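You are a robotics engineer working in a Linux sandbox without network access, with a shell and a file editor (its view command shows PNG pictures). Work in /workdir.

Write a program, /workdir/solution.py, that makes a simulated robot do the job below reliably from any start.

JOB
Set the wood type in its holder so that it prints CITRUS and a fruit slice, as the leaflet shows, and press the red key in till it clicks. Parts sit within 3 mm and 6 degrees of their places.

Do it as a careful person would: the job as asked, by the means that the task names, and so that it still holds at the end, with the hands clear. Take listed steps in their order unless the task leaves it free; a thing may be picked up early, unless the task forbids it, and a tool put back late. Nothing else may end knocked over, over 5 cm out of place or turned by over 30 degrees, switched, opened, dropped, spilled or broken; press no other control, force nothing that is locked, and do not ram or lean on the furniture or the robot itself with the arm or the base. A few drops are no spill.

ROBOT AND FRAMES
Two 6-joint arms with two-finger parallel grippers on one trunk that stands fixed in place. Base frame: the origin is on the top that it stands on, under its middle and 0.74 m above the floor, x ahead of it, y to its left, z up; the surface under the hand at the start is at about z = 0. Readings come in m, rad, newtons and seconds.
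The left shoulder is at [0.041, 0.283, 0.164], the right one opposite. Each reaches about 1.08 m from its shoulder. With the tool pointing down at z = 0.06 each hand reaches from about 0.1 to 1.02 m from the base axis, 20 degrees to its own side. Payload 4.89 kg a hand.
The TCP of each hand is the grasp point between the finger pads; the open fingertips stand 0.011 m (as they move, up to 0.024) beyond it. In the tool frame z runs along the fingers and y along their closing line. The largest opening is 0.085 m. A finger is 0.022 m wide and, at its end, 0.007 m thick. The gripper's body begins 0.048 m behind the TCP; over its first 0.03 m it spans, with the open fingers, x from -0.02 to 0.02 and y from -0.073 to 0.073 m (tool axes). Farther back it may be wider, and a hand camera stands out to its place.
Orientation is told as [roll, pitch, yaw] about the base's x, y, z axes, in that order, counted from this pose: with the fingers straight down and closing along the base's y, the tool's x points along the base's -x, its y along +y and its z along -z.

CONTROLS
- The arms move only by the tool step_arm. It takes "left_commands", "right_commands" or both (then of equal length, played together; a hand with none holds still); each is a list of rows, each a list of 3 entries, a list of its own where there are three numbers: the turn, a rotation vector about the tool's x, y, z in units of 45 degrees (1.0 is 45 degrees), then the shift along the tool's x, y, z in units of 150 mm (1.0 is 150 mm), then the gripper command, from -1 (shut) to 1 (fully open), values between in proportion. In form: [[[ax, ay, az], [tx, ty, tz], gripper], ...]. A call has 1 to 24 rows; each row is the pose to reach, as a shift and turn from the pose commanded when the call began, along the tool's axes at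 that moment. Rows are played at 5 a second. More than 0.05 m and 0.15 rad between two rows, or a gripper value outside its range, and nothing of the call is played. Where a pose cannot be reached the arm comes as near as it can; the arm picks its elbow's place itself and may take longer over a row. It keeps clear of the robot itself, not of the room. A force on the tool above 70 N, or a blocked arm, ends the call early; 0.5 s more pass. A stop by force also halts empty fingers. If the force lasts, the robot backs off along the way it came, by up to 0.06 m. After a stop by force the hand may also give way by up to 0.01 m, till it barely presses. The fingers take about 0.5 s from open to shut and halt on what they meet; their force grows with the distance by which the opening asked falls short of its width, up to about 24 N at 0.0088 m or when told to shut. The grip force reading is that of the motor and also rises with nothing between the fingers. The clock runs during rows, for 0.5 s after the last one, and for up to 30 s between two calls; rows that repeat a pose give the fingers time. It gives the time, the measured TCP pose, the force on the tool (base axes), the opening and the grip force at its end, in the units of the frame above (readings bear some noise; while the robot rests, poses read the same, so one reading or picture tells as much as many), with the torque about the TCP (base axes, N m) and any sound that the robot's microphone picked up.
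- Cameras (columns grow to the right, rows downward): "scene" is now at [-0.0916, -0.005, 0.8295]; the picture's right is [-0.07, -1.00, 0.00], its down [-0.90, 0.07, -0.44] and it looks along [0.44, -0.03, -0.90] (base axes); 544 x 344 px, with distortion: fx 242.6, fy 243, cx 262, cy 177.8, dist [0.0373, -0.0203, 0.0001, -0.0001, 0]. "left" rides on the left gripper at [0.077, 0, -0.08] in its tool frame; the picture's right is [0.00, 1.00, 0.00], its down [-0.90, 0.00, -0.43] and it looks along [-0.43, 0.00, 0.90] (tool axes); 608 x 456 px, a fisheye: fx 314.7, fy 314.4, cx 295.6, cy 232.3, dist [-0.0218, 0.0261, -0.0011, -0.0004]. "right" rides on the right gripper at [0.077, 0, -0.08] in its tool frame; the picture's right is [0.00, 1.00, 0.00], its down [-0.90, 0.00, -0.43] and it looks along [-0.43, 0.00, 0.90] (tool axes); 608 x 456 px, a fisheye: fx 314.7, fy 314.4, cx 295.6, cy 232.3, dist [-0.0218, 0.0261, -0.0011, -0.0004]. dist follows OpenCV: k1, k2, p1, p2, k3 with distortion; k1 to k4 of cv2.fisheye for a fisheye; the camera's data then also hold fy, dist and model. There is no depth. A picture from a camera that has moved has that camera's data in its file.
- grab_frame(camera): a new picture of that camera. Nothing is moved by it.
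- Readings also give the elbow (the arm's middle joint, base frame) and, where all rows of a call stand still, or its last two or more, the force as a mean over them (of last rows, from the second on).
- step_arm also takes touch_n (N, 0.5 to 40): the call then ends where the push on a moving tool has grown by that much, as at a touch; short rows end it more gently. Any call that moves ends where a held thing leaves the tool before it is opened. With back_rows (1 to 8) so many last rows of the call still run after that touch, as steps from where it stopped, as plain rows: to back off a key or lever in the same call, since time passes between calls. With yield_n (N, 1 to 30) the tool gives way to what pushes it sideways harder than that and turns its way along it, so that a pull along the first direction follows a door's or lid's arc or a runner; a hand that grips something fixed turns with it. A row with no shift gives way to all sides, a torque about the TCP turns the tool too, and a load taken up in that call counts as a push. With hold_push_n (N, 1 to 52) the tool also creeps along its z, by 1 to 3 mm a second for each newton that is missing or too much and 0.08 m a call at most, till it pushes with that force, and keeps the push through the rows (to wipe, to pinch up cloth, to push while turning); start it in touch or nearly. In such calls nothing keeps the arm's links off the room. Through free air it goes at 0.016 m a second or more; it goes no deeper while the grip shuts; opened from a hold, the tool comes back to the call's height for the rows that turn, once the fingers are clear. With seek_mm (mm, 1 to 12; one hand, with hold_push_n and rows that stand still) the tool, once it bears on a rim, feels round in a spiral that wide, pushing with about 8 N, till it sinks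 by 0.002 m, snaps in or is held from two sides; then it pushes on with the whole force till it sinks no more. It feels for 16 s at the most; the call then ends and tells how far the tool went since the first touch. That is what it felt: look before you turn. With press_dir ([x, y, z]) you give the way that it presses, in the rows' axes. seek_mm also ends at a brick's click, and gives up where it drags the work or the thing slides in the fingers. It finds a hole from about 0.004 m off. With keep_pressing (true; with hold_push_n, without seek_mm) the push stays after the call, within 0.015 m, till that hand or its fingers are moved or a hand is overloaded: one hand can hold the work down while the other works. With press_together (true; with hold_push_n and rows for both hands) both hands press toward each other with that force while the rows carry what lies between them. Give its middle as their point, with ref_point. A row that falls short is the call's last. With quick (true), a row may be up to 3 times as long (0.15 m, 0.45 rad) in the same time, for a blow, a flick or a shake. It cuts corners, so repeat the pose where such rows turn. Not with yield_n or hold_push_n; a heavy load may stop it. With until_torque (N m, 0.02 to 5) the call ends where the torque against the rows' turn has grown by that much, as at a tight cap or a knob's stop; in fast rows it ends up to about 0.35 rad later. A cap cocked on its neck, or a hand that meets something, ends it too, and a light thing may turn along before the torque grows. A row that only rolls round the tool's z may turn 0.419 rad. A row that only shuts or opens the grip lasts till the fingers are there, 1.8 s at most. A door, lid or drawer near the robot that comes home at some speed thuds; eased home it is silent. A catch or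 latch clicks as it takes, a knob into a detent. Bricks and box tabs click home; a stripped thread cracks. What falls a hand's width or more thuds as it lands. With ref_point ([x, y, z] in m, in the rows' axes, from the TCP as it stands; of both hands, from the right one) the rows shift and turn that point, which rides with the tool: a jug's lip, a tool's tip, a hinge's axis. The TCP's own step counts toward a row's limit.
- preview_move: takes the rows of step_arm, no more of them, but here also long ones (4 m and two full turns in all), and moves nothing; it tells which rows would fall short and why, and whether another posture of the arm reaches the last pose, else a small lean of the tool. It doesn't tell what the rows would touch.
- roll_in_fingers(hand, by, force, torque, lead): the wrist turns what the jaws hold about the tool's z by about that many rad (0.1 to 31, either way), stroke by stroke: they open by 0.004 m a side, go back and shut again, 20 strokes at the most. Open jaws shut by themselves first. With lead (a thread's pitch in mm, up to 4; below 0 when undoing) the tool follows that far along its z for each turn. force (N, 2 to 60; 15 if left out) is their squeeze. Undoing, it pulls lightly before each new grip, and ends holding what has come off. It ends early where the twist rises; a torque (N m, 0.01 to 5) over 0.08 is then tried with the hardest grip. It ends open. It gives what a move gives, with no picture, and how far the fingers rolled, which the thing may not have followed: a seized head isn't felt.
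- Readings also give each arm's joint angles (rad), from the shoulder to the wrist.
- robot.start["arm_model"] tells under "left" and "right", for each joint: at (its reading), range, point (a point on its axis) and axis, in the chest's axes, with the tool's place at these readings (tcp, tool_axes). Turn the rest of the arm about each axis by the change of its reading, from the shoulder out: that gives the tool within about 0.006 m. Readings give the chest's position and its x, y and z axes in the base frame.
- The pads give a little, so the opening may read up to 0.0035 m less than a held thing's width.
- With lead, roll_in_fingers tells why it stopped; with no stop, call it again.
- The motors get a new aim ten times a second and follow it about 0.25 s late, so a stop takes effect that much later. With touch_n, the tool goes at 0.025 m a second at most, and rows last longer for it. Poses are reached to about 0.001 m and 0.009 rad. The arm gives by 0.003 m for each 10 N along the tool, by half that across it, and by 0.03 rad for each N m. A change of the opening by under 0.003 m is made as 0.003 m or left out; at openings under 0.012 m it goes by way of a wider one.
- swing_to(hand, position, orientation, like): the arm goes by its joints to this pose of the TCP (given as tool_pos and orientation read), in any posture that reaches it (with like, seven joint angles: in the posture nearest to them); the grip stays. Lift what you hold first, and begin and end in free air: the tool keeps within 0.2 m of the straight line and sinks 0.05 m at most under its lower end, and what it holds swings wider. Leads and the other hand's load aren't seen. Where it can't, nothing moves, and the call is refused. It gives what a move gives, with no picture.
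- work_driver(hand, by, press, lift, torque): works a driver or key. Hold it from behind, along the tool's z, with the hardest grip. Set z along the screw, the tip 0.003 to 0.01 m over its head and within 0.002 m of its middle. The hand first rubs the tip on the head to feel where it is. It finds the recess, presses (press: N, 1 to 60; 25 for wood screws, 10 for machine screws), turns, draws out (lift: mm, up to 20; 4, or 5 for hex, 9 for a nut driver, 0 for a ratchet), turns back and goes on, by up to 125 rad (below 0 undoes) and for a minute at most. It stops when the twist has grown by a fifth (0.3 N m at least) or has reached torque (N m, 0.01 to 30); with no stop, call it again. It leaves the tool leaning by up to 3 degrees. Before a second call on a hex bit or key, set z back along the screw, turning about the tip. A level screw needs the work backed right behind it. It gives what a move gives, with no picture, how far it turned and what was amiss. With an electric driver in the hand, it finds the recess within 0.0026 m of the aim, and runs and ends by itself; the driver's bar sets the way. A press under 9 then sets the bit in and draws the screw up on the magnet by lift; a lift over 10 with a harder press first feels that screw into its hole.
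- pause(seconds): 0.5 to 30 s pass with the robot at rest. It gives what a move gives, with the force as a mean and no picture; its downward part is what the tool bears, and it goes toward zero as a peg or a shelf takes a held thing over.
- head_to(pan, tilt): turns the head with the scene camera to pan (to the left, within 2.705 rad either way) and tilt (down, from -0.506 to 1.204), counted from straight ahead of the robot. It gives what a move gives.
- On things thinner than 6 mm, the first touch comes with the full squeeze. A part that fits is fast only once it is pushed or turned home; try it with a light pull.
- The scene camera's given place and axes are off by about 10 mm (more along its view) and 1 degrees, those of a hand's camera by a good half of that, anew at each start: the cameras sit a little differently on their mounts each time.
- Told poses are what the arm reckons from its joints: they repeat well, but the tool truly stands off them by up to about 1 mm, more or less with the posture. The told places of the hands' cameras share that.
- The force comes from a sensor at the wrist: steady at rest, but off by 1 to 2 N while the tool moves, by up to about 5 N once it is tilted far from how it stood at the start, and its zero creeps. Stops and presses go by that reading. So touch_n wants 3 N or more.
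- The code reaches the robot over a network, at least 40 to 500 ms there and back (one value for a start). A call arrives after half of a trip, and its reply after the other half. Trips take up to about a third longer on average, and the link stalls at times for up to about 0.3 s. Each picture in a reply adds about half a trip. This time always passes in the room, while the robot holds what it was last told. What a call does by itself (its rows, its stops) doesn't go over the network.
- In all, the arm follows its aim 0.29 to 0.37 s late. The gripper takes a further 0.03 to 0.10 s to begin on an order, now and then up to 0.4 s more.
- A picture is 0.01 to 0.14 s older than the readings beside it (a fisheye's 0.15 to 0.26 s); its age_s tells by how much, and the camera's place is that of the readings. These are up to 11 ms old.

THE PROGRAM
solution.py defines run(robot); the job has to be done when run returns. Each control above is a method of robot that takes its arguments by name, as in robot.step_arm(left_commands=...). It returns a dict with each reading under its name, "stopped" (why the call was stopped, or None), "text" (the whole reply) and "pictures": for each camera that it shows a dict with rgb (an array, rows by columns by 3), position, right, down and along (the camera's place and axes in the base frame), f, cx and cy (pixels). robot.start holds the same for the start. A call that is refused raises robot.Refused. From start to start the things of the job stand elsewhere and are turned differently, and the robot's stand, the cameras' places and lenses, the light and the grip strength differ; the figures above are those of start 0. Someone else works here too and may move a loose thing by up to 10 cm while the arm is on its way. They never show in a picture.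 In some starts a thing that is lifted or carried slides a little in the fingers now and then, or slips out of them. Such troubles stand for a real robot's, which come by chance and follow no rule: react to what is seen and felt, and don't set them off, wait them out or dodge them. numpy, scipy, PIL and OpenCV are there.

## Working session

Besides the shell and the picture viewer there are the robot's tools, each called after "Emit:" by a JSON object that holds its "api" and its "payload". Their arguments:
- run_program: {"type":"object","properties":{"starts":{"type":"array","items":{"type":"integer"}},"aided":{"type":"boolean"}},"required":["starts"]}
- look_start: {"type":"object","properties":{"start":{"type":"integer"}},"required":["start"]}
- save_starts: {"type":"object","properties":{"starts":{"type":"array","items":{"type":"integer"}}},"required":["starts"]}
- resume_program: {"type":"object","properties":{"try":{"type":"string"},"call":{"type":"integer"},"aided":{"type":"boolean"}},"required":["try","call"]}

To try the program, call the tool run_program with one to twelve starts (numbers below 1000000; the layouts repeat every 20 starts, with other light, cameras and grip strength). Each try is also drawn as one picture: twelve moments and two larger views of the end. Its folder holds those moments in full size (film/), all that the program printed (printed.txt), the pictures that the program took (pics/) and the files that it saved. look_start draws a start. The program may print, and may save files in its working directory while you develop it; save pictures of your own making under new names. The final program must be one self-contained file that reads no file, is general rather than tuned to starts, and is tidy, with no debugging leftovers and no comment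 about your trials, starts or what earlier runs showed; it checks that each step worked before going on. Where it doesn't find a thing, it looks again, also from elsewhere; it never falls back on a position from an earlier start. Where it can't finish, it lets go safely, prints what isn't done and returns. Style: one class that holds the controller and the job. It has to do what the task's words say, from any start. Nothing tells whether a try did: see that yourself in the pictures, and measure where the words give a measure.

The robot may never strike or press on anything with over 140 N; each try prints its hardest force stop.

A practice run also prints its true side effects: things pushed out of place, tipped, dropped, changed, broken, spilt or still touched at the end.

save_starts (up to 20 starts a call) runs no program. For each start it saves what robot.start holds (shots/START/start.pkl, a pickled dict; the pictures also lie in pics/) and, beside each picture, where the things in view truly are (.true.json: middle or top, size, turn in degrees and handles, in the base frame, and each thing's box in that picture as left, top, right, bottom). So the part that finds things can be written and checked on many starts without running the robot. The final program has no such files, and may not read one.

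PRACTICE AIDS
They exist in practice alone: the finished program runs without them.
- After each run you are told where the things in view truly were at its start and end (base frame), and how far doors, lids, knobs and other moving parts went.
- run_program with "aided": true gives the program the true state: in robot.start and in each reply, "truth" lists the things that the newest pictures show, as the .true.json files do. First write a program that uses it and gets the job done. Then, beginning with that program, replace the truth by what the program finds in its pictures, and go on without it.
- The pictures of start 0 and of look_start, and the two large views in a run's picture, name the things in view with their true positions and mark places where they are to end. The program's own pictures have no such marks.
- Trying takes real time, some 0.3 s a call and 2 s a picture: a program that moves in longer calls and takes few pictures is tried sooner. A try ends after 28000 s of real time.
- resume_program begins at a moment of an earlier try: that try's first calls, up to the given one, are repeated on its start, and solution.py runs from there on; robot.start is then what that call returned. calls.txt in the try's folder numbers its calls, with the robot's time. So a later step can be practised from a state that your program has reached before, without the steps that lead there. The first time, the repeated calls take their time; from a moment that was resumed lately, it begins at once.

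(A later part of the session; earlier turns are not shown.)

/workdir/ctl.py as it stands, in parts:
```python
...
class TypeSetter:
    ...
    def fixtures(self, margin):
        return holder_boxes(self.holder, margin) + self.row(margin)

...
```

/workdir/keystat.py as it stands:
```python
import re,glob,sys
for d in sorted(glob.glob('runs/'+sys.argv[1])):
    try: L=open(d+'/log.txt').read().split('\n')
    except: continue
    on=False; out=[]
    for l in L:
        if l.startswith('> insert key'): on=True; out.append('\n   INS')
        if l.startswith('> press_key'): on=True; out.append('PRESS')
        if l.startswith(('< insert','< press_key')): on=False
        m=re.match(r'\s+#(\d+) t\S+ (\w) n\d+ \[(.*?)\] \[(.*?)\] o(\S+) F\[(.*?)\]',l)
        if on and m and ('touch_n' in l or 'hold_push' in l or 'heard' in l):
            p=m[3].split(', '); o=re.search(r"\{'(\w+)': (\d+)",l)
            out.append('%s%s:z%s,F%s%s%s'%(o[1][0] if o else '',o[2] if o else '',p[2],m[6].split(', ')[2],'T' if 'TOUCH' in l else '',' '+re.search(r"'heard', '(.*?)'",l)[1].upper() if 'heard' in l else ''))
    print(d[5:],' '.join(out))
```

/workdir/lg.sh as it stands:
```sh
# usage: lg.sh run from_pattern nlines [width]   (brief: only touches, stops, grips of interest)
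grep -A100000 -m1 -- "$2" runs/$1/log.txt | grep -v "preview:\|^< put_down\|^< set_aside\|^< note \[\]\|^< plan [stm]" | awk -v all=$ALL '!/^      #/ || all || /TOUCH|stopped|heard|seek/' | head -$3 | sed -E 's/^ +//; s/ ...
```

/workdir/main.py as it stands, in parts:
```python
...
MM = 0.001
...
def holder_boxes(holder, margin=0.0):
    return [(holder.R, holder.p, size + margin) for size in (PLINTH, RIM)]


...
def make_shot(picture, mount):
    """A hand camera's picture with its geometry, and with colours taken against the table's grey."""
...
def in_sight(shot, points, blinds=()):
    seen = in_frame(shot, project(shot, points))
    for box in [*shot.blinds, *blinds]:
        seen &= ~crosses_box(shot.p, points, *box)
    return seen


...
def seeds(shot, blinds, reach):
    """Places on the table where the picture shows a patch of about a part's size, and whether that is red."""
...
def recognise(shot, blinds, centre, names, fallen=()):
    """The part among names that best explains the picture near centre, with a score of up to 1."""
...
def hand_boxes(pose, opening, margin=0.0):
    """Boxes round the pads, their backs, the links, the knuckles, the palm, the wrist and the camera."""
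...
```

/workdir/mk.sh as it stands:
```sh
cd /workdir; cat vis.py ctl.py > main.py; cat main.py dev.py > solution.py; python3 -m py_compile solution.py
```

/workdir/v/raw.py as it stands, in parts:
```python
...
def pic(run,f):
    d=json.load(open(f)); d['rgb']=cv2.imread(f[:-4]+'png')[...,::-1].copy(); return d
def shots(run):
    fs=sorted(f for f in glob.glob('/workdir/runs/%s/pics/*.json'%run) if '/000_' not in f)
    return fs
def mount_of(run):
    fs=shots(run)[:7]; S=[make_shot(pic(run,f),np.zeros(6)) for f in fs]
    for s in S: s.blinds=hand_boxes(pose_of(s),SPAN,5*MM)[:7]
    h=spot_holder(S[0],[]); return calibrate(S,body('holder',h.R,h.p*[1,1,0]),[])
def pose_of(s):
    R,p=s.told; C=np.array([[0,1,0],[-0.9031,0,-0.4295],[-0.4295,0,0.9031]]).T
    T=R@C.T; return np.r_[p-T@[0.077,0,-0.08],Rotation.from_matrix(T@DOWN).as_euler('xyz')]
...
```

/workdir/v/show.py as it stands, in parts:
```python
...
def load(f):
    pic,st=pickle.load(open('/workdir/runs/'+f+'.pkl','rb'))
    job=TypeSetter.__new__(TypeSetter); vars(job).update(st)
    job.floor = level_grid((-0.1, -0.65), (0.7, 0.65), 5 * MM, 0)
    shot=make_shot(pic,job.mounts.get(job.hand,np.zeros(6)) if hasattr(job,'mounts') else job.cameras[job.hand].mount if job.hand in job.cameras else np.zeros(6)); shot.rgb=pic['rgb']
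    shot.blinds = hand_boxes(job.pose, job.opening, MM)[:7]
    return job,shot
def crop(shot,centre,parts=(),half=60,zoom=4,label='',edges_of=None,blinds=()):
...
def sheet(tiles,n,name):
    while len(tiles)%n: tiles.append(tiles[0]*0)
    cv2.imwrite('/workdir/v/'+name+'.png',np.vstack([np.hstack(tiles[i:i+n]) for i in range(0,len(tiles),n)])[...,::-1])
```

```bash
cd /workdir/v; cat > k68.py <<'E'
from raw import *
run='034_start68'; m,h=mount_of(run); tiles=[]
for f in shots(run):
    n=int(f.split('/')[-1][:3])
    if not n in (283,293,309): continue
    d=pic(run,f); s=make_shot(d,m); s.rgb=d['rgb']; s.blinds=hand_boxes(pose_of(s),0.044,MM)[:7]; bl=holder_boxes(h,1.5*MM)
    q=np.array([0.3405,-0.02,0.01]) if n<300 else np.array([0.32,0.04,0.015])
    p=recognise(s,bl,q,['key'],{'key'})
    print(n,np.round(p.p*1000,1).tolist(),round(float(p.score),2),round(float(p.support),2))
    tiles.append(crop(s,q,[p],half=60,zoom=4,label=str(n)))
    s.rgb=cv2.applyColorMap(np.clip(s.red/0.8*255,0,255).astype(np.uint8),cv2.COLORMAP_JET)[...,::-1]; tiles.append(crop(s,q,[],half=60,zoom=4))
sheet(tiles[::2]+tiles[1::2],3,'fd')
E
python3 -W ignore k68.py
```

```text
283 [340.1, -20.1, 10.0] 0.94 0.65
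293 [340.2, -19.7, 10.0] 0.93 0.96
309 [320.0, 39.5, 15.0] 0.92 0.82
```

View /workdir/v/fd.png

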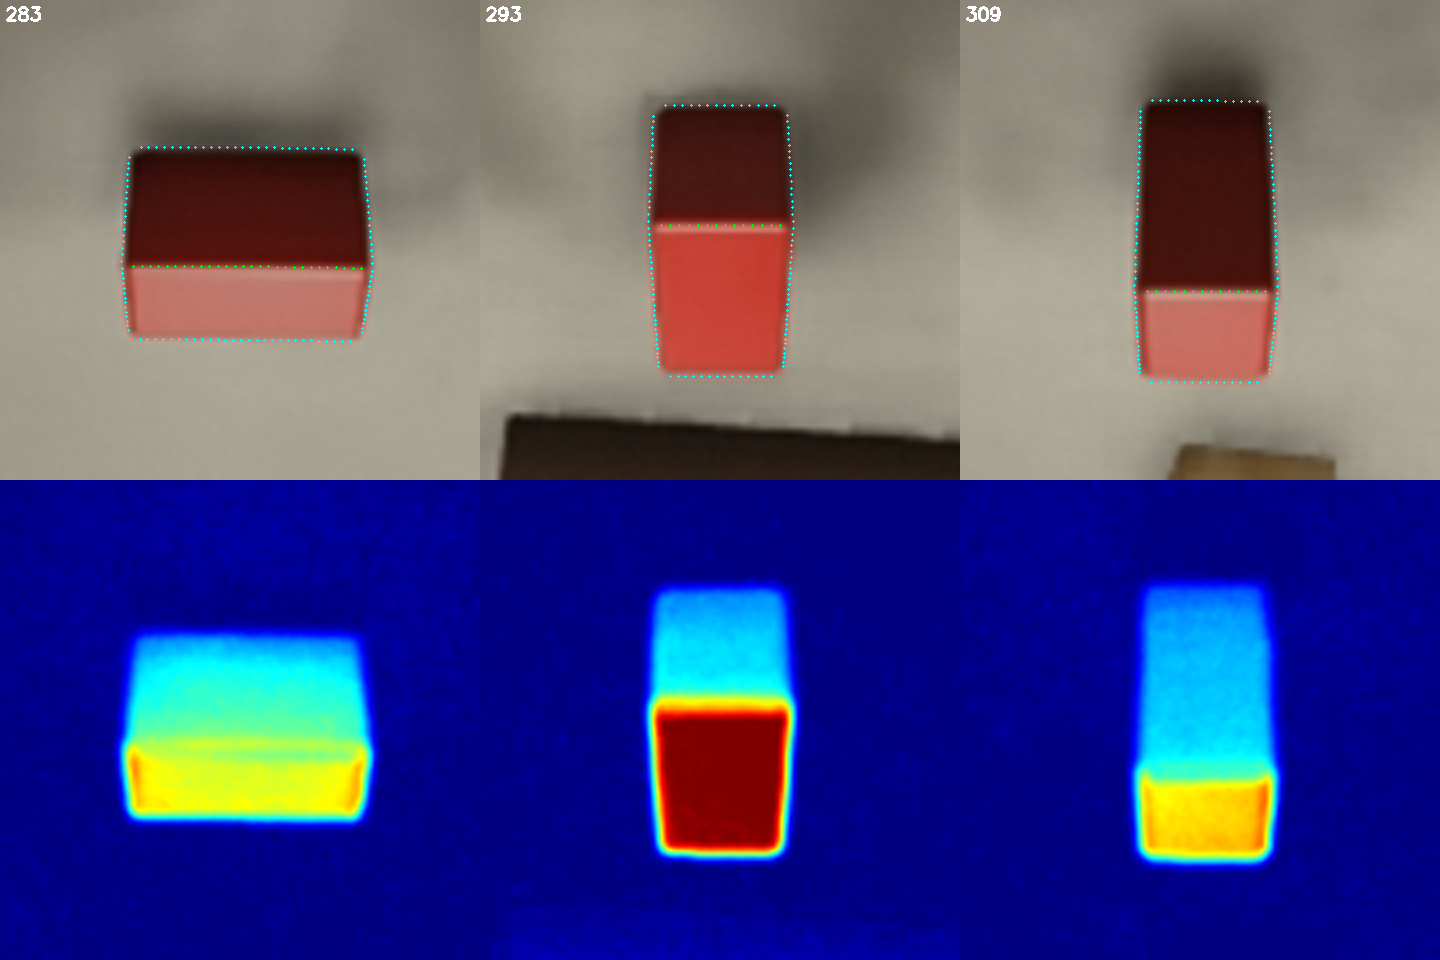

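```bash
cd /workdir && sh mk.sh && python3 -c "import main" && cp main.py keep_035_main.py
```

```text
(no output)
```

Emit:
{"api": "run_program", "payload": {"starts": [68,69,76,77,78,79,80,81,82,83,84,85]}}

```text
start 68: the program ran to its end; ended at 708 s after 348 calls; force stops 0; side effects: none; picture: runs/035_start68/film.png
truly, at the start (base frame, m): letter c block middle [0.279, 0.083, 0.012], turned 128.0 degrees; letter i block middle [0.402, -0.12, 0.012], turned -76.0 degrees; letter t block middle [0.048, -0.21, 0.012], turned -40.0 degrees; letter r block middle [0.127, -0.019, 0.012], turned -151.0 degrees; letter u block middle [0.399, -0.247, 0.012], turned -31.0 degrees; letter s block middle [0.365, 0.141, 0.012], turned 37.0 degrees; fruit slice block middle [0.087, -0.137, 0.012], turned 28.0 degrees; locking key middle [0.103, -0.243, 0.008], turned 75.0 degrees; leaflet middle [0.56, -0.1, 0.133], turned -97.0 degrees; letter o block middle [0.311, 0.134, 0.012], turned -101.0 degrees; blue whole pan middle [0.274, -0.55, 0.006], turned -89.0 degrees; yellow whole pan middle [0.217, -0.462, 0.006], turned -104.0 degrees; orange whole pan middle [0.211, -0.516, 0.006], turned -104.0 degrees; black whole pan middle [0.268, -0.604, 0.006], turned -98.0 degrees; brown whole pan middle [0.205, -0.57, 0.006], turned -90.0 degrees; letter e block middle [0.178, -0.344, 0.012], turned -103.0 degrees
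truly, at the end (base frame, m): letter c block middle [0.227, -0.171, 0.033], turned -96.0 degrees; letter i block middle [0.229, -0.154, 0.033], turned -96.0 degrees; letter t block middle [0.231, -0.138, 0.033], turned -96.0 degrees; letter r block middle [0.233, -0.117, 0.033], turned -96.0 degrees; letter u block middle [0.236, -0.095, 0.033], turned -96.0 degrees; letter s block middle [0.238, -0.074, 0.033], turned -96.0 degrees; fruit slice block middle [0.24, -0.05, 0.033], turned 174.0 degrees; locking key middle [0.243, -0.024, 0.031], turned -96.0 degrees; letter o block middle [0.311, 0.134, 0.012], turned -101.0 degrees; letter e block middle [0.178, -0.344, 0.012], turned -103.0 degrees; leaflet middle [0.56, -0.1, 0.133], turned -97.0 degrees; yellow whole pan middle [0.217, -0.462, 0.006], turned -104.0 degrees; pink whole pan middle [0.151, -0.455, 0.006], turned -93.0 degrees

start 69: the program ran to its end; ended at 671 s after 321 calls; force stops 0; side effects: none; picture: runs/035_start69/film.png
truly, at the start (base frame, m): letter c block middle [0.269, 0.232, 0.012], turned 110.0 degrees; letter i block middle [0.122, 0.062, 0.012], turned 80.0 degrees; letter t block middle [0.374, 0.189, 0.012], turned 34.0 degrees; letter r block middle [0.04, 0.209, 0.012], turned 40.0 degrees; letter u block middle [0.255, -0.225, 0.012], turned 146.0 degrees; letter s block middle [0.364, 0.029, 0.012], turned -15.0 degrees; fruit slice block middle [0.293, -0.006, 0.012], turned -150.0 degrees; locking key middle [0.177, -0.1, 0.008], turned 136.0 degrees; leaflet middle [0.515, 0.122, 0.133], turned -82.0 degrees; letter o block middle [0.234, 0.323, 0.012], turned -88.0 degrees; blue whole pan middle [0.352, -0.352, 0.006], turned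 -76.0 degrees; yellow whole pan middle [0.277, -0.28, 0.006], turned -91.0 degrees
truly, at the end (base frame, m): letter c block middle [0.222, 0.006, 0.033], turned -83.0 degrees; letter i block middle [0.22, 0.023, 0.033], turned -83.0 degrees; letter t block middle [0.218, 0.04, 0.033], turned -83.0 degrees; letter r block middle [0.215, 0.06, 0.033], turned -83.0 degrees; letter u block middle [0.213, 0.083, 0.033], turned -83.0 degrees; letter s block middle [0.21, 0.104, 0.033], turned 97.0 degrees; fruit slice block middle [0.207, 0.128, 0.033], turned -83.0 degrees; locking key middle [0.204, 0.153, 0.031], turned 97.0 degrees; letter o block middle [0.234, 0.323, 0.012], turned -88.0 degrees; letter e block middle [0.213, -0.173, 0.012], turned -90.0 degrees; leaflet middle [0.515, 0.122, 0.133], turned -82.0 degrees; pocket paint tin middle [-0.043, 0.788, 0.009], turned -80.0 degrees; yellow whole pan middle [0.277, -0.28, 0.006], turned -91.0 degrees; pink whole pan middle [0.212, -0.287, 0.006], turned -80.0 degrees
truly, parts that move: white card box inner wall turns from 90 (shut) to 0 (open) degrees: -0 at the start, -0 to -0 on the way, -0 at the end; white card box wall top turns from 90 (shut) to 0 (open) degrees: -0 at the start, -0 to -0 on the way, -0 at the end; white card box front wall turns from 90 (shut) to 0 (open) degrees: -0 at the start, -0 to -0 on the way, -0 at the end; white card box left front ear turns from 90 (shut) to 0 (open) degrees: -0 at the start, -0 to -0 on the way, -0 at the end

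start 76: the program ran to its end; ended at 494 s after 252 calls; force stops 0; side effects: none; picture: runs/035_start76/film.png
truly, at the start (base frame, m): letter c block middle [0.278, 0.123, 0.012], turned 69.0 degrees; letter i block middle [0.402, -0.29, 0.012], turned -18.0 degrees; letter t block middle [0.397, -0.088, 0.012], turned -14.0 degrees; letter r block middle [0.418, -0.022, 0.012], turned -152.0 degrees; letter u block middle [0.171, -0.068, 0.012], turned -20.0 degrees; letter s block middle [0.127, 0.139, 0.012], turned 95.0 degrees; fruit slice block middle [0.449, 0.14, 0.012], turned -146.0 degrees; locking key middle [0.405, -0.232, 0.008], turned -163.0 degrees; leaflet middle [0.593, -0.138, 0.133], turned -93.0 degrees; letter o block middle [0.349, 0.101, 0.012], turned -98.0 degrees
truly, at the end (base frame, m): letter c block middle [0.281, -0.209, 0.033], turned -93.0 degrees; letter i block middle [0.282, -0.192, 0.033], turned 87.0 degrees; letter t block middle [0.283, -0.175, 0.033], turned -93.0 degrees; letter r block middle [0.285, -0.154, 0.033], turned -93.0 degrees; letter u block middle [0.286, -0.132, 0.033], turned -93.0 degrees; letter s block middle [0.287, -0.111, 0.033], turned -93.0 degrees; fruit slice block middle [0.289, -0.086, 0.033], turned -3.0 degrees; locking key middle [0.29, -0.061, 0.031], turned 87.0 degrees; letter o block middle [0.349, 0.101, 0.012], turned -98.0 degrees; letter e block middle [0.242, -0.384, 0.012], turned -100.0 degrees; leaflet middle [0.593, -0.138, 0.133], turned -93.0 degrees; yellow whole pan middle [0.287, -0.5, 0.006], turned -101.0 degrees; pink whole pan middle [0.221, -0.496, 0.006], turned -90.0 degrees
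truly, parts that move: white card box left front ear turns from 90 (shut) to 0 (open) degrees: -0 at the start, -0 to -0 on the way, -0 at the end; white card box front wall turns from 90 (shut) to 0 (open) degrees: -0 at the start, -0 to -0 on the way, -0 at the end

start 77: the program ran to its end; ended at 600 s after 283 calls; force stops 0; side effects: none; picture: runs/035_start77/film.png
truly, at the start (base frame, m): letter c block middle [0.427, -0.042, 0.012], turned 123.0 degrees; letter i block middle [0.344, -0.183, 0.012], turned -175.0 degrees; letter t block middle [0.402, -0.171, 0.012], turned 3.0 degrees; letter r block middle [0.422, 0.121, 0.012], turned -106.0 degrees; letter u block middle [0.179, -0.135, 0.012], turned -47.0 degrees; letter s block middle [0.263, 0.307, 0.012], turned -94.0 degrees; fruit slice block middle [0.196, 0.138, 0.012], turned 58.0 degrees; locking key middle [0.358, 0.102, 0.008], turned 25.0 degrees; leaflet middle [0.582, 0.026, 0.133], turned -90.0 degrees; blue whole pan middle [0.395, -0.427, 0.006], turned -79.0 degrees; letter o block middle [0.314, 0.253, 0.012], turned -91.0 degrees; leaflet middle [0.638, -0.668, 0.133], turned -86.0 degrees; black whole pan middle [0.399, -0.481, 0.006], turned -88.0 degrees; orange whole pan middle [0.328, -0.404, 0.006], turned -94.0 degrees; yellow whole pan middle [0.324, -0.35, 0.006], turned -94.0 degrees; brown whole pan middle [0.331, -0.458, 0.006], turned -80.0 degrees
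truly, at the end (base frame, m): letter c block middle [0.284, -0.062, 0.033], turned -86.0 degrees; letter i block middle [0.283, -0.045, 0.033], turned 94.0 degrees; letter t block middle [0.282, -0.029, 0.033], turned -86.0 degrees; letter r block middle [0.28, -0.008, 0.033], turned -86.0 degrees; letter u block middle [0.279, 0.015, 0.033], turned -86.0 degrees; letter s block middle [0.278, 0.036, 0.033], turned 94.0 degrees; fruit slice block middle [0.276, 0.06, 0.033], turned -176.0 degrees; locking key middle [0.275, 0.085, 0.031], turned 94.0 degrees; letter o block middle [0.314, 0.253, 0.012], turned -91.0 degrees; leaflet middle [0.582, 0.026, 0.133], turned -90.0 degrees; letter e block middle [0.266, -0.241, 0.012], turned -93.0 degrees; yellow whole pan middle [0.324, -0.35, 0.006], turned -94.0 degrees; pink whole pan middle [0.258, -0.355, 0.006], turned -84.0 degrees
truly, parts that move: white card box left front ear turns from 90 (shut) to 0 (open) degrees: -0 at the start, -0 to -0 on the way, -0 at the end; white card box inner wall turns from 90 (shut) to 0 (open) degrees: -0 at the start, -0 to -0 on the way, -0 at the end; white card box wall top turns from 90 (shut) to 0 (open) degrees: -0 at the start, -0 to -0 on the way, -0 at the end; white card box front wall turns from 90 (shut) to 0 (open) degrees: -0 at the start, -0 to -0 on the way, -0 at the end

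start 78: the program ran to its end; ended at 515 s after 267 calls; force stops 0; side effects: none; picture: runs/035_start78/film.png
truly, at the start (base frame, m): letter c block middle [0.123, 0.198, 0.012], turned 93.0 degrees; letter i block middle [0.438, -0.096, 0.012], turned -154.0 degrees; letter t block middle [0.381, -0.234, 0.012], turned -138.0 degrees; letter r block middle [0.181, 0.137, 0.012], turned 61.0 degrees; letter u block middle [0.332, -0.176, 0.012], turned 42.0 degrees; letter s block middle [0.201, -0.049, 0.012], turned 111.0 degrees; fruit slice block middle [0.175, 0.017, 0.012], turned -162.0 degrees; locking key middle [0.203, -0.299, 0.008], turned 92.0 degrees; leaflet middle [0.581, -0.039, 0.133], turned -87.0 degrees; letter o block middle [0.317, 0.226, 0.012], turned -92.0 degrees; leaflet middle [0.632, -0.699, 0.133], turned -87.0 degrees; blue whole pan middle [0.391, -0.455, 0.006], turned -80.0 degrees; black whole pan middle [0.394, -0.509, 0.006], turned -89.0 degrees; brown whole pan middle [0.327, -0.486, 0.006], turned -81.0 degrees; orange whole pan middle [0.324, -0.432, 0.006], turned -95.0 degrees; green whole pan middle [0.33, -0.54, 0.006], turned -88.0 degrees
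truly, at the end (base frame, m): letter c block middle [0.284, -0.089, 0.033], turned -87.0 degrees; letter i block middle [0.283, -0.072, 0.033], turned 93.0 degrees; letter t block middle [0.282, -0.056, 0.033], turned -87.0 degrees; letter r block middle [0.281, -0.035, 0.033], turned -87.0 degrees; letter u block middle [0.28, -0.012, 0.033], turned -87.0 degrees; letter s block middle [0.279, 0.009, 0.033], turned 93.0 degrees; fruit slice block middle [0.278, 0.033, 0.033], turned 3.0 degrees; locking key middle [0.276, 0.058, 0.031], turned -87.0 degrees; letter o block middle [0.317, 0.226, 0.012], turned -92.0 degrees; leaflet middle [0.581, -0.039, 0.133], turned -87.0 degrees; letter e block middle [0.264, -0.268, 0.012], turned -94.0 degrees; yellow whole pan middle [0.321, -0.378, 0.006], turned -95.0 degrees; pink whole pan middle [0.255, -0.382, 0.006], turned -84.0 degrees
truly, parts that move: white card box left front ear turns from 90 (shut) to 0 (open) degrees: -0 at the start, -0 to -0 on the way, -0 at the end; white card box inner wall turns from 90 (shut) to 0 (open) degrees: -0 at the start, -0 to -0 on the way, -0 at the end; white card box wall top turns from 90 (shut) to 0 (open) degrees: -0 at the start, -0 to -0 on the way, -0 at the end; white card box front wall turns from 90 (shut) to 0 (open) degrees: -0 at the start, -0 to -0 on the way, -0 at the end; white card box left side turns from 90 (shut) to 0 (open) degrees: 0 at the start, 0 to 0 on the way, 0 at the end

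start 79: the program ran to its end; ended at 392 s after 232 calls; force stops 0; side effects: none; picture: runs/035_start79/film.png
truly, at the start (base frame, m): letter c block middle [0.433, 0.228, 0.012], turned -1.0 degrees; letter i block middle [0.446, -0.203, 0.012], turned -52.0 degrees; letter t block middle [0.37, -0.212, 0.012], turned 172.0 degrees; letter r block middle [0.39, 0.003, 0.012], turned 110.0 degrees; letter u block middle [0.333, -0.134, 0.012], turned 144.0 degrees; letter s block middle [0.099, -0.025, 0.012], turned 1.0 degrees; fruit slice block middle [0.318, 0.188, 0.012], turned -175.0 degrees; locking key middle [0.336, -0.269, 0.008], turned 57.0 degrees; leaflet middle [0.568, 0.067, 0.133], turned -94.0 degrees; letter o block middle [0.333, 0.265, 0.012], turned -99.0 degrees; blue whole pan middle [0.318, -0.42, 0.006], turned -87.0 degrees; yellow whole pan middle [0.258, -0.334, 0.006], turned -103.0 degrees
truly, at the end (base frame, m): letter c block middle [0.259, -0.043, 0.033], turned -94.0 degrees; letter i block middle [0.261, -0.026, 0.033], turned 86.0 degrees; letter t block middle [0.262, -0.01, 0.033], turned -94.0 degrees; letter r block middle [0.264, 0.011, 0.033], turned -94.0 degrees; letter u block middle [0.265, 0.033, 0.033], turned -94.0 degrees; letter s block middle [0.267, 0.054, 0.033], turned -94.0 degrees; fruit slice block middle [0.269, 0.079, 0.033], turned -4.0 degrees; locking key middle [0.271, 0.104, 0.031], turned 86.0 degrees; letter o block middle [0.333, 0.265, 0.012], turned -99.0 degrees; letter e block middle [0.216, -0.218, 0.012], turned -101.0 degrees; leaflet middle [0.568, 0.067, 0.133], turned -94.0 degrees; yellow whole pan middle [0.258, -0.334, 0.006], turned -103.0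 degrees; pink whole pan middle [0.192, -0.329, 0.006], turned -92.0 degrees
truly, parts that move: white card box inner wall turns from 90 (shut) to 0 (open) degrees: -0 at the start, -0 to -0 on the way, -0 at the end; white card box wall top turns from 90 (shut) to 0 (open) degrees: -0 at the start, -0 to -0 on the way, -0 at the end

start 80: the program ran to its end; ended at 456 s after 273 calls; force stops 0; side effects: none; picture: runs/035_start80/film.png
truly, at the start (base frame, m): letter c block middle [0.287, 0.096, 0.012], turned 159.0 degrees; letter i block middle [0.42, -0.209, 0.012], turned 40.0 degrees; letter t block middle [0.231, 0.115, 0.012], turned -38.0 degrees; letter r block middle [0.199, -0.053, 0.012], turned -125.0 degrees; letter u block middle [0.362, -0.194, 0.012], turned -86.0 degrees; letter s block middle [0.386, 0.022, 0.012], turned 147.0 degrees; fruit slice block middle [0.436, -0.045, 0.012], turned 94.0 degrees; locking key middle [0.402, -0.346, 0.008], turned 130.0 degrees; leaflet middle [0.59, -0.075, 0.133], turned -84.0 degrees; letter o block middle [0.313, 0.164, 0.012], turned -91.0 degrees; letter e block middle [0.267, -0.33, 0.012], turned -93.0 degrees; yellow whole pan middle [0.326, -0.439, 0.006], turned -94.0 degrees; blue whole pan middle [0.398, -0.516, 0.006], turned -79.0 degrees; orange whole pan middle [0.33, -0.493, 0.006], turned -94.0 degrees; pink whole pan middle [0.26, -0.444, 0.006], turned -83.0 degrees; black whole pan middle [0.401, -0.57, 0.006], turned -88.0 degrees
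truly, at the end (base frame, m): letter c block middle [0.285, -0.151, 0.033], turned -86.0 degrees; letter i block middle [0.284, -0.134, 0.033], turned -86.0 degrees; letter t block middle [0.283, -0.118, 0.033], turned -86.0 degrees; letter r block middle [0.282, -0.097, 0.033], turned -86.0 degrees; letter u block middle [0.28, -0.074, 0.033], turned -86.0 degrees; letter s block middle [0.278, -0.053, 0.033], turned 94.0 degrees; fruit slice block middle [0.277, -0.029, 0.033], turned 4.0 degrees; locking key middle [0.275, -0.004, 0.031], turned -86.0 degrees; letter o block middle [0.313, 0.164, 0.012], turned -91.0 degrees; letter e block middle [0.267, -0.33, 0.012], turned -93.0 degrees; leaflet middle [0.59, -0.075, 0.133], turned -84.0 degrees; yellow whole pan middle [0.326, -0.439, 0.006], turned -94.0 degrees; pink whole pan middle [0.26, -0.444, 0.006], turned -83.0 degrees

start 81: the program ran to its end; ended at 490 s after 284 calls; force stops 0; side effects: none; picture: runs/035_start81/film.png
truly, at the start (base frame, m): letter c block middle [0.167, -0.061, 0.012], turned 162.0 degrees; letter i block middle [0.209, -0.195, 0.012], turned -175.0 degrees; letter t block middle [0.442, -0.17, 0.012], turned -64.0 degrees; letter r block middle [0.371, 0.158, 0.012], turned 94.0 degrees; letter u block middle [0.295, -0.096, 0.012], turned -2.0 degrees; letter s block middle [0.368, 0.213, 0.012], turned -16.0 degrees; fruit slice block middle [0.393, -0.018, 0.012], turned 47.0 degrees; locking key middle [0.364, 0.037, 0.008], turned 176.0 degrees; leaflet middle [0.583, 0.108, 0.133], turned -88.0 degrees; leaflet middle [0.592, -0.621, 0.133], turned -90.0 degrees; black whole pan middle [0.366, -0.419, 0.006], turned -92.0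 degrees; blue whole pan middle [0.366, -0.365, 0.006], turned -83.0 degrees; letter o block middle [0.329, 0.319, 0.012], turned -95.0 degrees; brown whole pan middle [0.3, -0.392, 0.006], turned -84.0 degrees; green whole pan middle [0.3, -0.446, 0.006], turned -91.0 degrees; orange whole pan middle [0.3, -0.338, 0.006], turned -98.0 degrees
truly, at the end (base frame, m): letter c block middle [0.279, 0.007, 0.033], turned -90.0 degrees; letter i block middle [0.279, 0.024, 0.033], turned -90.0 degrees; letter t block middle [0.279, 0.04, 0.033], turned -90.0 degrees; letter r block middle [0.278, 0.061, 0.033], turned -90.0 degrees; letter u block middle [0.279, 0.084, 0.033], turned -90.0 degrees; letter s block middle [0.279, 0.105, 0.033], turned -90.0 degrees; fruit slice block middle [0.279, 0.129, 0.033], turned -90.0 degrees; locking key middle [0.279, 0.154, 0.031], turned -90.0 degrees; letter o block middle [0.329, 0.319, 0.012], turned -95.0 degrees; letter e block middle [0.249, -0.171, 0.012], turned -97.0 degrees; leaflet middle [0.583, 0.108, 0.133], turned -88.0 degrees; yellow whole pan middle [0.3, -0.284, 0.006], turned -98.0 degrees; pink whole pan middle [0.234, -0.284, 0.006], turned -87.0 degrees
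truly, parts that move: white card box inner wall turns from 90 (shut) to 0 (open) degrees: -0 at the start, -0 to -0 on the way, -0 at the end; white card box wall top turns from 90 (shut) to 0 (open) degrees: -0 at the start, -0 to -0 on the way, -0 at the end

start 82: the program ran to its end; ended at 365 s after 213 calls; force stops 0; side effects: none; picture: runs/035_start82/film.png
truly, at the start (base frame, m): letter c block middle [0.329, 0.317, 0.012], turned 159.0 degrees; letter i block middle [0.271, -0.156, 0.012], turned 4.0 degrees; letter t block middle [0.403, -0.052, 0.012], turned -64.0 degrees; letter r block middle [0.385, 0.14, 0.012], turned -163.0 degrees; letter u block middle [0.316, -0.125, 0.012], turned 84.0 degrees; letter s block middle [0.324, 0.104, 0.012], turned 109.0 degrees; fruit slice block middle [0.183, 0.304, 0.012], turned -36.0 degrees; locking key middle [0.131, -0.084, 0.008], turned -79.0 degrees; leaflet middle [0.548, 0.071, 0.133], turned -84.0 degrees; letter o block middle [0.277, 0.292, 0.012], turned -93.0 degrees
truly, at the end (base frame, m): letter c block middle [0.239, -0.023, 0.033], turned -88.0 degrees; letter i block middle [0.238, -0.006, 0.033], turned -88.0 degrees; letter t block middle [0.238, 0.011, 0.033], turned -88.0 degrees; letter r block middle [0.237, 0.032, 0.033], turned -88.0 degrees; letter u block middle [0.236, 0.054, 0.033], turned -88.0 degrees; letter s block middle [0.236, 0.075, 0.033], turned 92.0 degrees; fruit slice block middle [0.234, 0.1, 0.033], turned 2.0 degrees; locking key middle [0.234, 0.125, 0.031], turned 92.0 degrees; letter o block middle [0.277, 0.292, 0.012], turned -93.0 degrees; letter e block middle [0.216, -0.201, 0.012], turned -95.0 degrees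; leaflet middle [0.548, 0.071, 0.133], turned -84.0 degrees; yellow whole pan middle [0.271, -0.312, 0.006], turned -96.0 degrees; pink whole pan middle [0.205, -0.314, 0.006], turned -85.0 degrees
truly, parts that move: white card box inner wall turns from 90 (shut) to 0 (open) degrees: -0 at the start, -0 to -0 on the way, -0 at the end; white card box left front ear turns from 90 (shut) to 0 (open) degrees: -0 at the start, -0 to -0 on the way, -0 at the end; white card box front wall turns from 90 (shut) to 0 (open) degrees: -0 at the start, -0 to -0 on the way, -0 at the end

start 83: the program ran to its end; ended at 397 s after 217 calls; force stops 0; side effects: none; picture: runs/035_start83/film.png
truly, at the start (base frame, m): letter c block middle [0.335, 0.133, 0.012], turned -164.0 degrees; letter i block middle [0.396, -0.207, 0.012], turned 125.0 degrees; letter t block middle [0.419, -0.09, 0.012], turned -81.0 degrees; letter r block middle [0.387, 0.158, 0.012], turned -162.0 degrees; letter u block middle [0.127, 0.017, 0.012], turned 67.0 degrees; letter s block middle [0.182, 0.245, 0.012], turned 100.0 degrees; fruit slice block middle [0.397, -0.012, 0.012], turned 107.0 degrees; locking key middle [0.348, -0.114, 0.008], turned 8.0 degrees; leaflet middle [0.567, 0.118, 0.133], turned -81.0 degrees; letter o block middle [0.281, 0.311, 0.012], turned -89.0 degrees; blue whole pan middle [0.386, -0.366, 0.006], turned -77.0 degrees; yellow whole pan middle [0.312, -0.292, 0.006], turned -93.0 degrees; letter e block middle [0.25, -0.184, 0.012], turned -91.0 degrees; orange whole pan middle [0.317, -0.345, 0.006], turned -92.0 degrees; black whole pan middle [0.391, -0.419, 0.006], turned -86.0 degrees; brown whole pan middle [0.323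, -0.399, 0.006], turned -78.0 degrees
truly, at the end (base frame, m): letter c block middle [0.263, -0.005, 0.033], turned -84.0 degrees; letter i block middle [0.261, 0.012, 0.033], turned 96.0 degrees; letter t block middle [0.259, 0.029, 0.033], turned -84.0 degrees; letter r block middle [0.257, 0.049, 0.033], turned -84.0 degrees; letter u block middle [0.255, 0.072, 0.033], turned -84.0 degrees; letter s block middle [0.253, 0.093, 0.033], turned 96.0 degrees; fruit slice block middle [0.251, 0.117, 0.033], turned -84.0 degrees; locking key middle [0.248, 0.142, 0.031], turned 96.0 degrees; letter o block middle [0.281, 0.311, 0.012], turned -89.0 degrees; letter e block middle [0.25, -0.184, 0.012], turned -91.0 degrees; leaflet middle [0.567, 0.118, 0.133], turned -81.0 degrees; yellow whole pan middle [0.312, -0.292, 0.006], turned -93.0 degrees; pink whole pan middle [0.246, -0.298, 0.006], turned -82.0 degrees; pocket paint tin middle [0.013, 0.782, 0.009], turned -81.0 degrees

start 84: the program ran to its end; ended at 597 s after 375 calls; force stops 0; side effects: none; picture: runs/035_start84/film.png
truly, at the start (base frame, m): letter c block middle [0.326, -0.089, 0.012], turned -22.0 degrees; letter i block middle [0.235, -0.294, 0.012], turned 169.0 degrees; letter t block middle [0.161, -0.236, 0.012], turned -108.0 degrees; letter r block middle [0.391, 0.089, 0.012], turned 18.0 degrees; letter u block middle [0.401, -0.058, 0.012], turned 96.0 degrees; letter s block middle [0.338, -0.281, 0.012], turned -136.0 degrees; fruit slice block middle [0.467, 0.126, 0.012], turned -70.0 degrees; locking key middle [0.148, -0.302, 0.008], turned -174.0 degrees; leaflet middle [0.564, -0.202, 0.133], turned -93.0 degrees; letter o block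 middle [0.324, 0.109, 0.012], turned -100.0 degrees; yellow whole pan middle [0.244, -0.489, 0.006], turned -103.0 degrees; letter e block middle [0.202, -0.372, 0.012], turned -102.0 degrees; blue whole pan middle [0.302, -0.575, 0.006], turned -88.0 degrees; orange whole pan middle [0.239, -0.543, 0.006], turned -103.0 degrees; black whole pan middle [0.298, -0.629, 0.006], turned -97.0 degrees; pink whole pan middle [0.178, -0.483, 0.006], turned -92.0 degrees
truly, at the end (base frame, m): letter c block middle [0.248, -0.198, 0.033], turned -95.0 degrees; letter i block middle [0.249, -0.181, 0.033], turned -95.0 degrees; letter t block middle [0.251, -0.164, 0.033], turned -95.0 degrees; letter r block middle [0.252, -0.143, 0.033], turned -95.0 degrees; letter u block middle [0.254, -0.121, 0.033], turned -95.0 degrees; letter s block middle [0.256, -0.1, 0.033], turned 85.0 degrees; fruit slice block middle [0.258, -0.076, 0.033], turned 85.0 degrees; locking key middle [0.26, -0.05, 0.031], turned -95.0 degrees; letter o block middle [0.324, 0.109, 0.012], turned -100.0 degrees; letter e block middle [0.202, -0.372, 0.012], turned -102.0 degrees; leaflet middle [0.564, -0.202, 0.133], turned -93.0 degrees; yellow whole pan middle [0.244, -0.489, 0.006], turned -103.0 degrees; pink whole pan middle [0.178, -0.483, 0.006], turned -92.0 degrees

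start 85: the program ran to its end; ended at 507 s after 297 calls; force stops 0; side effects: none; picture: runs/035_start85/film.png
truly, at the start (base frame, m): letter c block middle [0.253, 0.203, 0.012], turned 132.0 degrees; letter i block middle [0.351, -0.087, 0.012], turned -147.0 degrees; letter t block middle [0.379, -0.279, 0.012], turned -56.0 degrees; letter r block middle [0.133, -0.016, 0.012], turned -117.0 degrees; letter u block middle [0.33, 0.029, 0.012], turned -138.0 degrees; letter s block middle [0.352, -0.158, 0.012], turned 160.0 degrees; fruit slice block middle [0.244, 0.259, 0.012], turned -105.0 degrees; locking key middle [0.181, -0.268, 0.008], turned -180.0 degrees; leaflet middle [0.526, -0.09, 0.133], turned -87.0 degrees; letter o block middle [0.257, 0.141, 0.012], turned -93.0 degrees
truly, at the end (base frame, m): letter c block middle [0.219, -0.173, 0.033], turned -88.0 degrees; letter i block middle [0.218, -0.156, 0.033], turned 92.0 degrees; letter t block middle [0.218, -0.14, 0.033], turned -88.0 degrees; letter r block middle [0.217, -0.119, 0.033], turned -88.0 degrees; letter u block middle [0.216, -0.096, 0.033], turned -88.0 degrees; letter s block middle [0.215, -0.075, 0.033], turned 92.0 degrees; fruit slice block middle [0.214, -0.051, 0.033], turned 92.0 degrees; locking key middle [0.213, -0.026, 0.031], turned -88.0 degrees; letter o block middle [0.257, 0.141, 0.012], turned -93.0 degrees; letter e block middle [0.196, -0.352, 0.012], turned -95.0 degrees; leaflet middle [0.526, -0.09, 0.133], turned -87.0 degrees; yellow whole pan middle [0.252, -0.463, 0.006], turned -96.0 degrees; pink whole pan middle [0.186, -0.465, 0.006], turned -85.0 degrees; white card box left front ear middle [0.008,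 0.818, 0.002], turned to -0.0 degrees (shut 90.0, open 0.0)
truly, parts that move: white card box front wall turns from 90 (shut) to 0 (open) degrees: -0 at the start, -0 to -0 on the way, -0 at the end; white card box wall top turns from 90 (shut) to 0 (open) degrees: -0 at the start, -0 to -0 on the way, -0 at the end; white card box left front ear turns from 90 (shut) to 0 (open) degrees: -0 at the start, -0 to -0 on the way, -0 at the end; white card box left side turns from 90 (shut) to 0 (open) degrees: 0 at the start, 0 to 0 on the way, 0 at the end; white card box inner wall turns from 90 (shut) to 0 (open) degrees: -0 at the start, -0 to -0 on the way, -0 at the end; white card box back wall turns from 90 (shut) to 0 (open) degrees: -0 at the start, -0 to -0 on the way, -0 at the end
```

```bash
cd /workdir && python3 sumlog.py '035_*' | sed 's/\[ the held thing left the tool \]/(slip)/g' | fold -w 230; python3 keystat.py '035_*' | grep -c SNAP; cat runs/035_*/printed.txt | head; grep -h "pick_up .* key@.*, 15.0\]" runs/03[35]_*/log.txt | cut -c1-140
```

```text
035_start68  |  I: set seek  |  T: move set  |  R: set seek  |  key: tip set seek INSERT-FAIL STRAYsc-0.24 STRAYsc-0.00 tip STRAYsc1.00 tip set 'snap'#342 
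035_start69  |  U: set seek  |  S: set seek  |  slice: set seek  |  key: STRAYsc-0.30 tip set 'snap'#315 
035_start76  |  C: set MISS set seek  |  T: set seek  |  R: set seek  |  U: set seek  |  key: move tip set 'snap'#246 
035_start77  |  C: set seek  |  I: set STOP#66(slip) MISS set  |  key: move STOP#190(slip) STRAYsc-0.28 tip STOP#213(slip) STRAYsc0.58 move tip set 'snap'#277 
035_start78  |  C: set seek  |  key: tip set INSERT-FAIL tip tip set 'snap'#261 
035_start79  |  I: set MISS set  |  key: tip set 'snap'#226 
035_start80  |  C: set seek  |  R: set seek  |  U: set seek  |  S: set seek  |  key: tip set INSERT-FAIL tip tip set 'snap'#267 
035_start81  |  C: set MISS set  |  key: tip set INSERT-FAIL tip tip set 'snap'#278 
035_start82  |  key: tip set 'snap'#207 
035_start83  |  C: set seek  |  I: set seek  |  T: set seek  |  key: tip set 'snap'#211 
035_start84  |  I: move set  |  T: move set  |  key: move tip set INSERT-FAIL tip tip set STOP#318(slip) INSERT-FAIL STRAYsc-0.01 tip set 'snap'#369 
035_start85  |  R: set seek  |  U: set seek  |  slice: set seek  |  key: move tip set seek INSERT-FAIL tip tip set 'snap'#291 
12
> pick_up move key@[297.7, 129.0, 15.0]/[90.0, 0.0, 76.8] pose [297.7, 129.0, 35.8] [0.0, 0.0, -103.0] open 34
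> pick_up tip key@[360.2, 0.5, 15.0]/[90.0, 0.0, 0.3] pose [360.3, -14.7, 28.3] [0.0, -35.0, 90.0] open 30
> pick_up tip key@[361.1, 19.8, 15.0]/[-90.0, -0.0, -179.1] pose [361.3, 4.6, 28.3] [0.0, -35.0, 91.0] open 30
```

```bash
cd /workdir && for s in 68 69; do sh lg.sh 035_start$s "set_part key" 600 400 | sed -E 's/< note.*(key@[^;]*).*/note \1/; s/< look shot //' | grep -v "^< note\|^< search\|TOUCH\|set_aside\|^< pick" | cut -c1-110 | tr '\n' ' ' | fold -w 230; echo; echo; done; grep "note.*key@" runs/035_start69/log.txt | sed -E 's/< note.*(key@[^;]*).*/note \1/' | head
```

```text
> set_part key s198 note key@[103.3,-243.5,8.0]/[-68.7,90.0,0.0] sc0.98 su0.83]  > pick_up tip key@[103.3,-243.5,8.0]/[-68.7,90.0,0.0] pose [108.8,-229.5,28.1] [0.0,-35.0,-111.0] open 44 > put_down key@[340.0,-20.0,10.0]/[0.0,0.0,
-90.0] s205 s213 note key@[339.6,-19.7,10.0]/[0.0,0.0,90.5] sc0.96 su0.89]  > pick_up set key@[339.6,-19.7,10.0]/[0.0,0.0,-89.6] pose [339.6,-14.7,35.1] [0.0,0.0,90.0] open 44 > insert key #222 r n2 [243.1,-21.2,55.7] [-0.4,0.0,83
.4] o29.9 F[0.2,0.4,1.0] {'hold_push_n': 8,'seek_mm': 3}  it sank and < insert False  > put_down key@[340.0,-20.0,10.0]/[180.0,0.0,90.0] s233 s242 > search_holder key 0.45 s244 s246 s248 s250 s252 s255 stray key@[226.6,-154.8,52.2
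]/[-18.9,88.5,165.8] sc-0.24 note key@[340.6,-20.1,10.0]/[0.0,0.0,89.9] sc0.95 su0.92]  note key@[340.8,-19.8,10.0]/[0.0,0.0,92.0] sc0.94 su0.91]  note key@[340.5,-19.9,10.0]/[0.0,0.0,90.0] sc0.96 su0.84]  note key@[340.6,-19.9,10
.0]/[0.0,0.0,90.2] sc0.96 su0.92]  s260 > search_holder key 0.45 s263 s265 s267 s269 s271 s274 stray key@[237.4,-32.4,51.5]/[158.9,81.4,-91.6] sc-0.00 note key@[340.6,-20.1,10.0]/[0.0,0.0,90.3] sc0.95 su0.86]  note key@[340.2,-19.
7,10.0]/[0.0,0.0,92.0] sc0.94 su0.83]  note key@[340.7,-19.9,10.0]/[0.0,0.0,89.7] sc0.96 su0.78]  note key@[340.8,-19.7,10.0]/[0.0,0.0,90.3] sc0.96 su0.92]  > pick_up tip key@[340.8,-19.7,10.0]/[180.0,0.0,90.3] pose [340.9,-36.7,2
8.1] [0.0,-35.0,90.0] open 44 > put_down key@[320.0,40.0,8.0]/[90.0,90.0,0.0] s284 s293 > search_holder key 0.45 s295 s297 s299 s301 s303 s306 stray key@[320.4,40.7,8.2]/[93.4,-89.4,-3.0] sc1.00 note key@[320.3,40.7,8.0]/[-89.5,90
.0,0.0] sc0.96 su0.84]  > pick_up tip key@[320.3,40.7,8.0]/[90.5,90.0,0.0] pose [320.1,25.7,28.1] [-0.0,-35.0,90.0] open 44 > put_down key@[320.0,40.0,10.0]/[0.0,0.0,-90.0] s316 s324 note key@[319.9,40.2,10.0]/[0.0,0.0,90.0] sc0.9
6 su0.91]  > pick_up set key@[319.9,40.2,10.0]/[0.0,0.0,-90.0] pose [319.9,45.2,35.1] [0.0,0.0,90.0] open 44 > insert key < insert True  > press_key #342 r n9 [243.3,-22.0,64.5] [-0.1,0.2,83.8] o0.0 F[-4.5,-5.7,25.4] {'hold_push_n
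': 26}  [('heard','snap')] < press_key None  < set_part None  s347 > is_set shot C align [-0.2,0.6,-1.6] 0.98 < is_set True  > is_set shot I align [0.0,0.8,0.3] 0.92 < is_set True  > is_set shot T align [0.0,0.5,-0.7] 0.94 < is_se
t True  > is_set shot R align [-0.1,0.4,0.6] 0.92 < is_set True  > is_set shot U align [-0.2,0.7,-2.4] 1.0 < is_set True  > is_set shot S align [-0.3,0.7,9.8] 0.95 < is_set True  > is_set shot slice align [-0.4,0.4,-0.0] 1.0 < is_
set True  END 

> set_part key s246 s249 s252 s255 s258 s261 s264 > search_holder key 0.25 s267 s269 s271 s273 s275 s278 stray key@[214.8,206.0,33.5]/[101.5,-3.5,3.0] sc-0.30 note key@[176.0,-101.6,8.0]/[-118.7,90.0,0.0] sc0.97 su0.98]  s282 note
 key@[177.2,-100.7,8.0]/[-117.8,90.0,0.0] sc0.97 su0.76]  > pick_up tip key@[177.2,-100.7,8.0]/[-117.8,90.0,0.0] pose [170.2,-87.4,28.1] [-0.0,-35.0,-62.0] open 44 > put_down key@[320.0,-0.0,10.0]/[0.0,0.0,-90.0] s289 s297 note ke
y@[319.4,0.2,10.0]/[0.0,0.0,88.9] sc0.99 su1.00]  > pick_up set key@[319.4,0.2,10.0]/[0.0,0.0,-91.1] pose [319.5,5.2,35.1] [0.0,0.0,89.0] open 44 > insert key < insert True  > press_key #315 r n9 [204.4,155.7,64.7] [-0.2,0.2,96.9]
 o0.0 F[-4.7,-8.6,26.4] {'hold_push_n': 26}  [('heard','snap')] < press_key None  < set_part None  s320 > is_set shot C align [-0.2,0.6,-0.8] 0.94 < is_set True  > is_set shot I align [0.1,0.3,-2.9] 0.98 < is_set True  > is_set sh
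ot T align [0.1,0.5,-0.8] 0.92 < is_set True  > is_set shot R align [-0.0,0.4,-1.7] 0.95 < is_set True  > is_set shot U align [-0.1,0.4,4.4] 1.0 < is_set True  > is_set shot S align [-0.2,0.6,8.4] 0.94 < is_set True  > is_set shot
 slice align [-0.2,0.3,-0.0] 1.0 < is_set True  END 

note key@[176.0, -101.6, 8.0]/[-118.7, 90.0, 0.0] sc0.97 su0.98]  cpu0.4
note key@[177.2, -100.7, 8.0]/[-117.8, 90.0, 0.0] sc0.97 su0.76]  cpu0.3
note key@[319.4, 0.2, 10.0]/[0.0, 0.0, 88.9] sc0.99 su1.00]  cpu0.3
```

```bash
cd /workdir/v && cat > fd.py <<'E'
from show import *
import glob
tiles=[]
for f in sorted(glob.glob('/workdir/runs/035_start69/s*.pkl')):
    n=int(f[-7:-4])
    job,shot=load('035_start69/s%03d'%n)
    c=np.array([0.1772,-0.1007,0.012])
    if n>283 or job.holder is None or np.linalg.norm(shot.p[:2]-c[:2])>0.23 or not in_sight(shot,c[None])[0]: continue
    blinds=job.fixtures(1.5*MM)
    sd=[(s,r) for s,r in seeds(shot,blinds,0.22) if np.linalg.norm(s[:2]-c[:2])<0.03]
    p=recognise(shot,blinds,sd[0][0] if sd else c,['key'],{})
    print(n,[(np.round(s*1000).tolist(),bool(r)) for s,r in sd],round(np.linalg.norm(shot.p[:2]-c[:2]),3),p and (np.round(p.p*1000,1).tolist(),round(float(p.score),2),round(float(p.support),2)))
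    tiles.append(crop(shot,c,[p] if p else [],half=45,zoom=3,label=str(n)))
sheet(tiles[:12],6,'fd')
E
python3 -W ignore fd.py
```

```text
35 [([155.0, -81.0, 16.0], False)] 0.1 None
38 [] 0.091 None
58 [([177.0, -100.0, 16.0], True)] 0.061 ([176.0, -100.7, 8.0], 0.98, 1.0)
61 [([182.0, -101.0, 16.0], True)] 0.167 ([176.4, -100.4, 8.0], 0.98, 0.98)
73 [] 0.101 None
76 [([174.0, -109.0, 16.0], False)] 0.043 ([177.7, -103.1, 10.0], 0.55, 0.77)
82 [] 0.091 None
139 [([172.0, -109.0, 16.0], True)] 0.043 ([173.7, -107.8, 10.0], 0.61, 0.14)
167 [] 0.091 None
179 [] 0.09 None
258 [([171.0, -109.0, 16.0], False)] 0.043 ([177.6, -102.9, 10.0], 0.52, 0.77)
269 [] 0.123 ([175.0, -96.6, 10.0], 0.61, 0.48)
275 [([180.0, -97.0, 16.0], True)] 0.165 ([176.0, -101.6, 8.0], 0.97, 0.98)
282 [([173.0, -95.0, 16.0], True)] 0.134 ([177.2, -100.7, 8.0], 0.97, 0.76)
```

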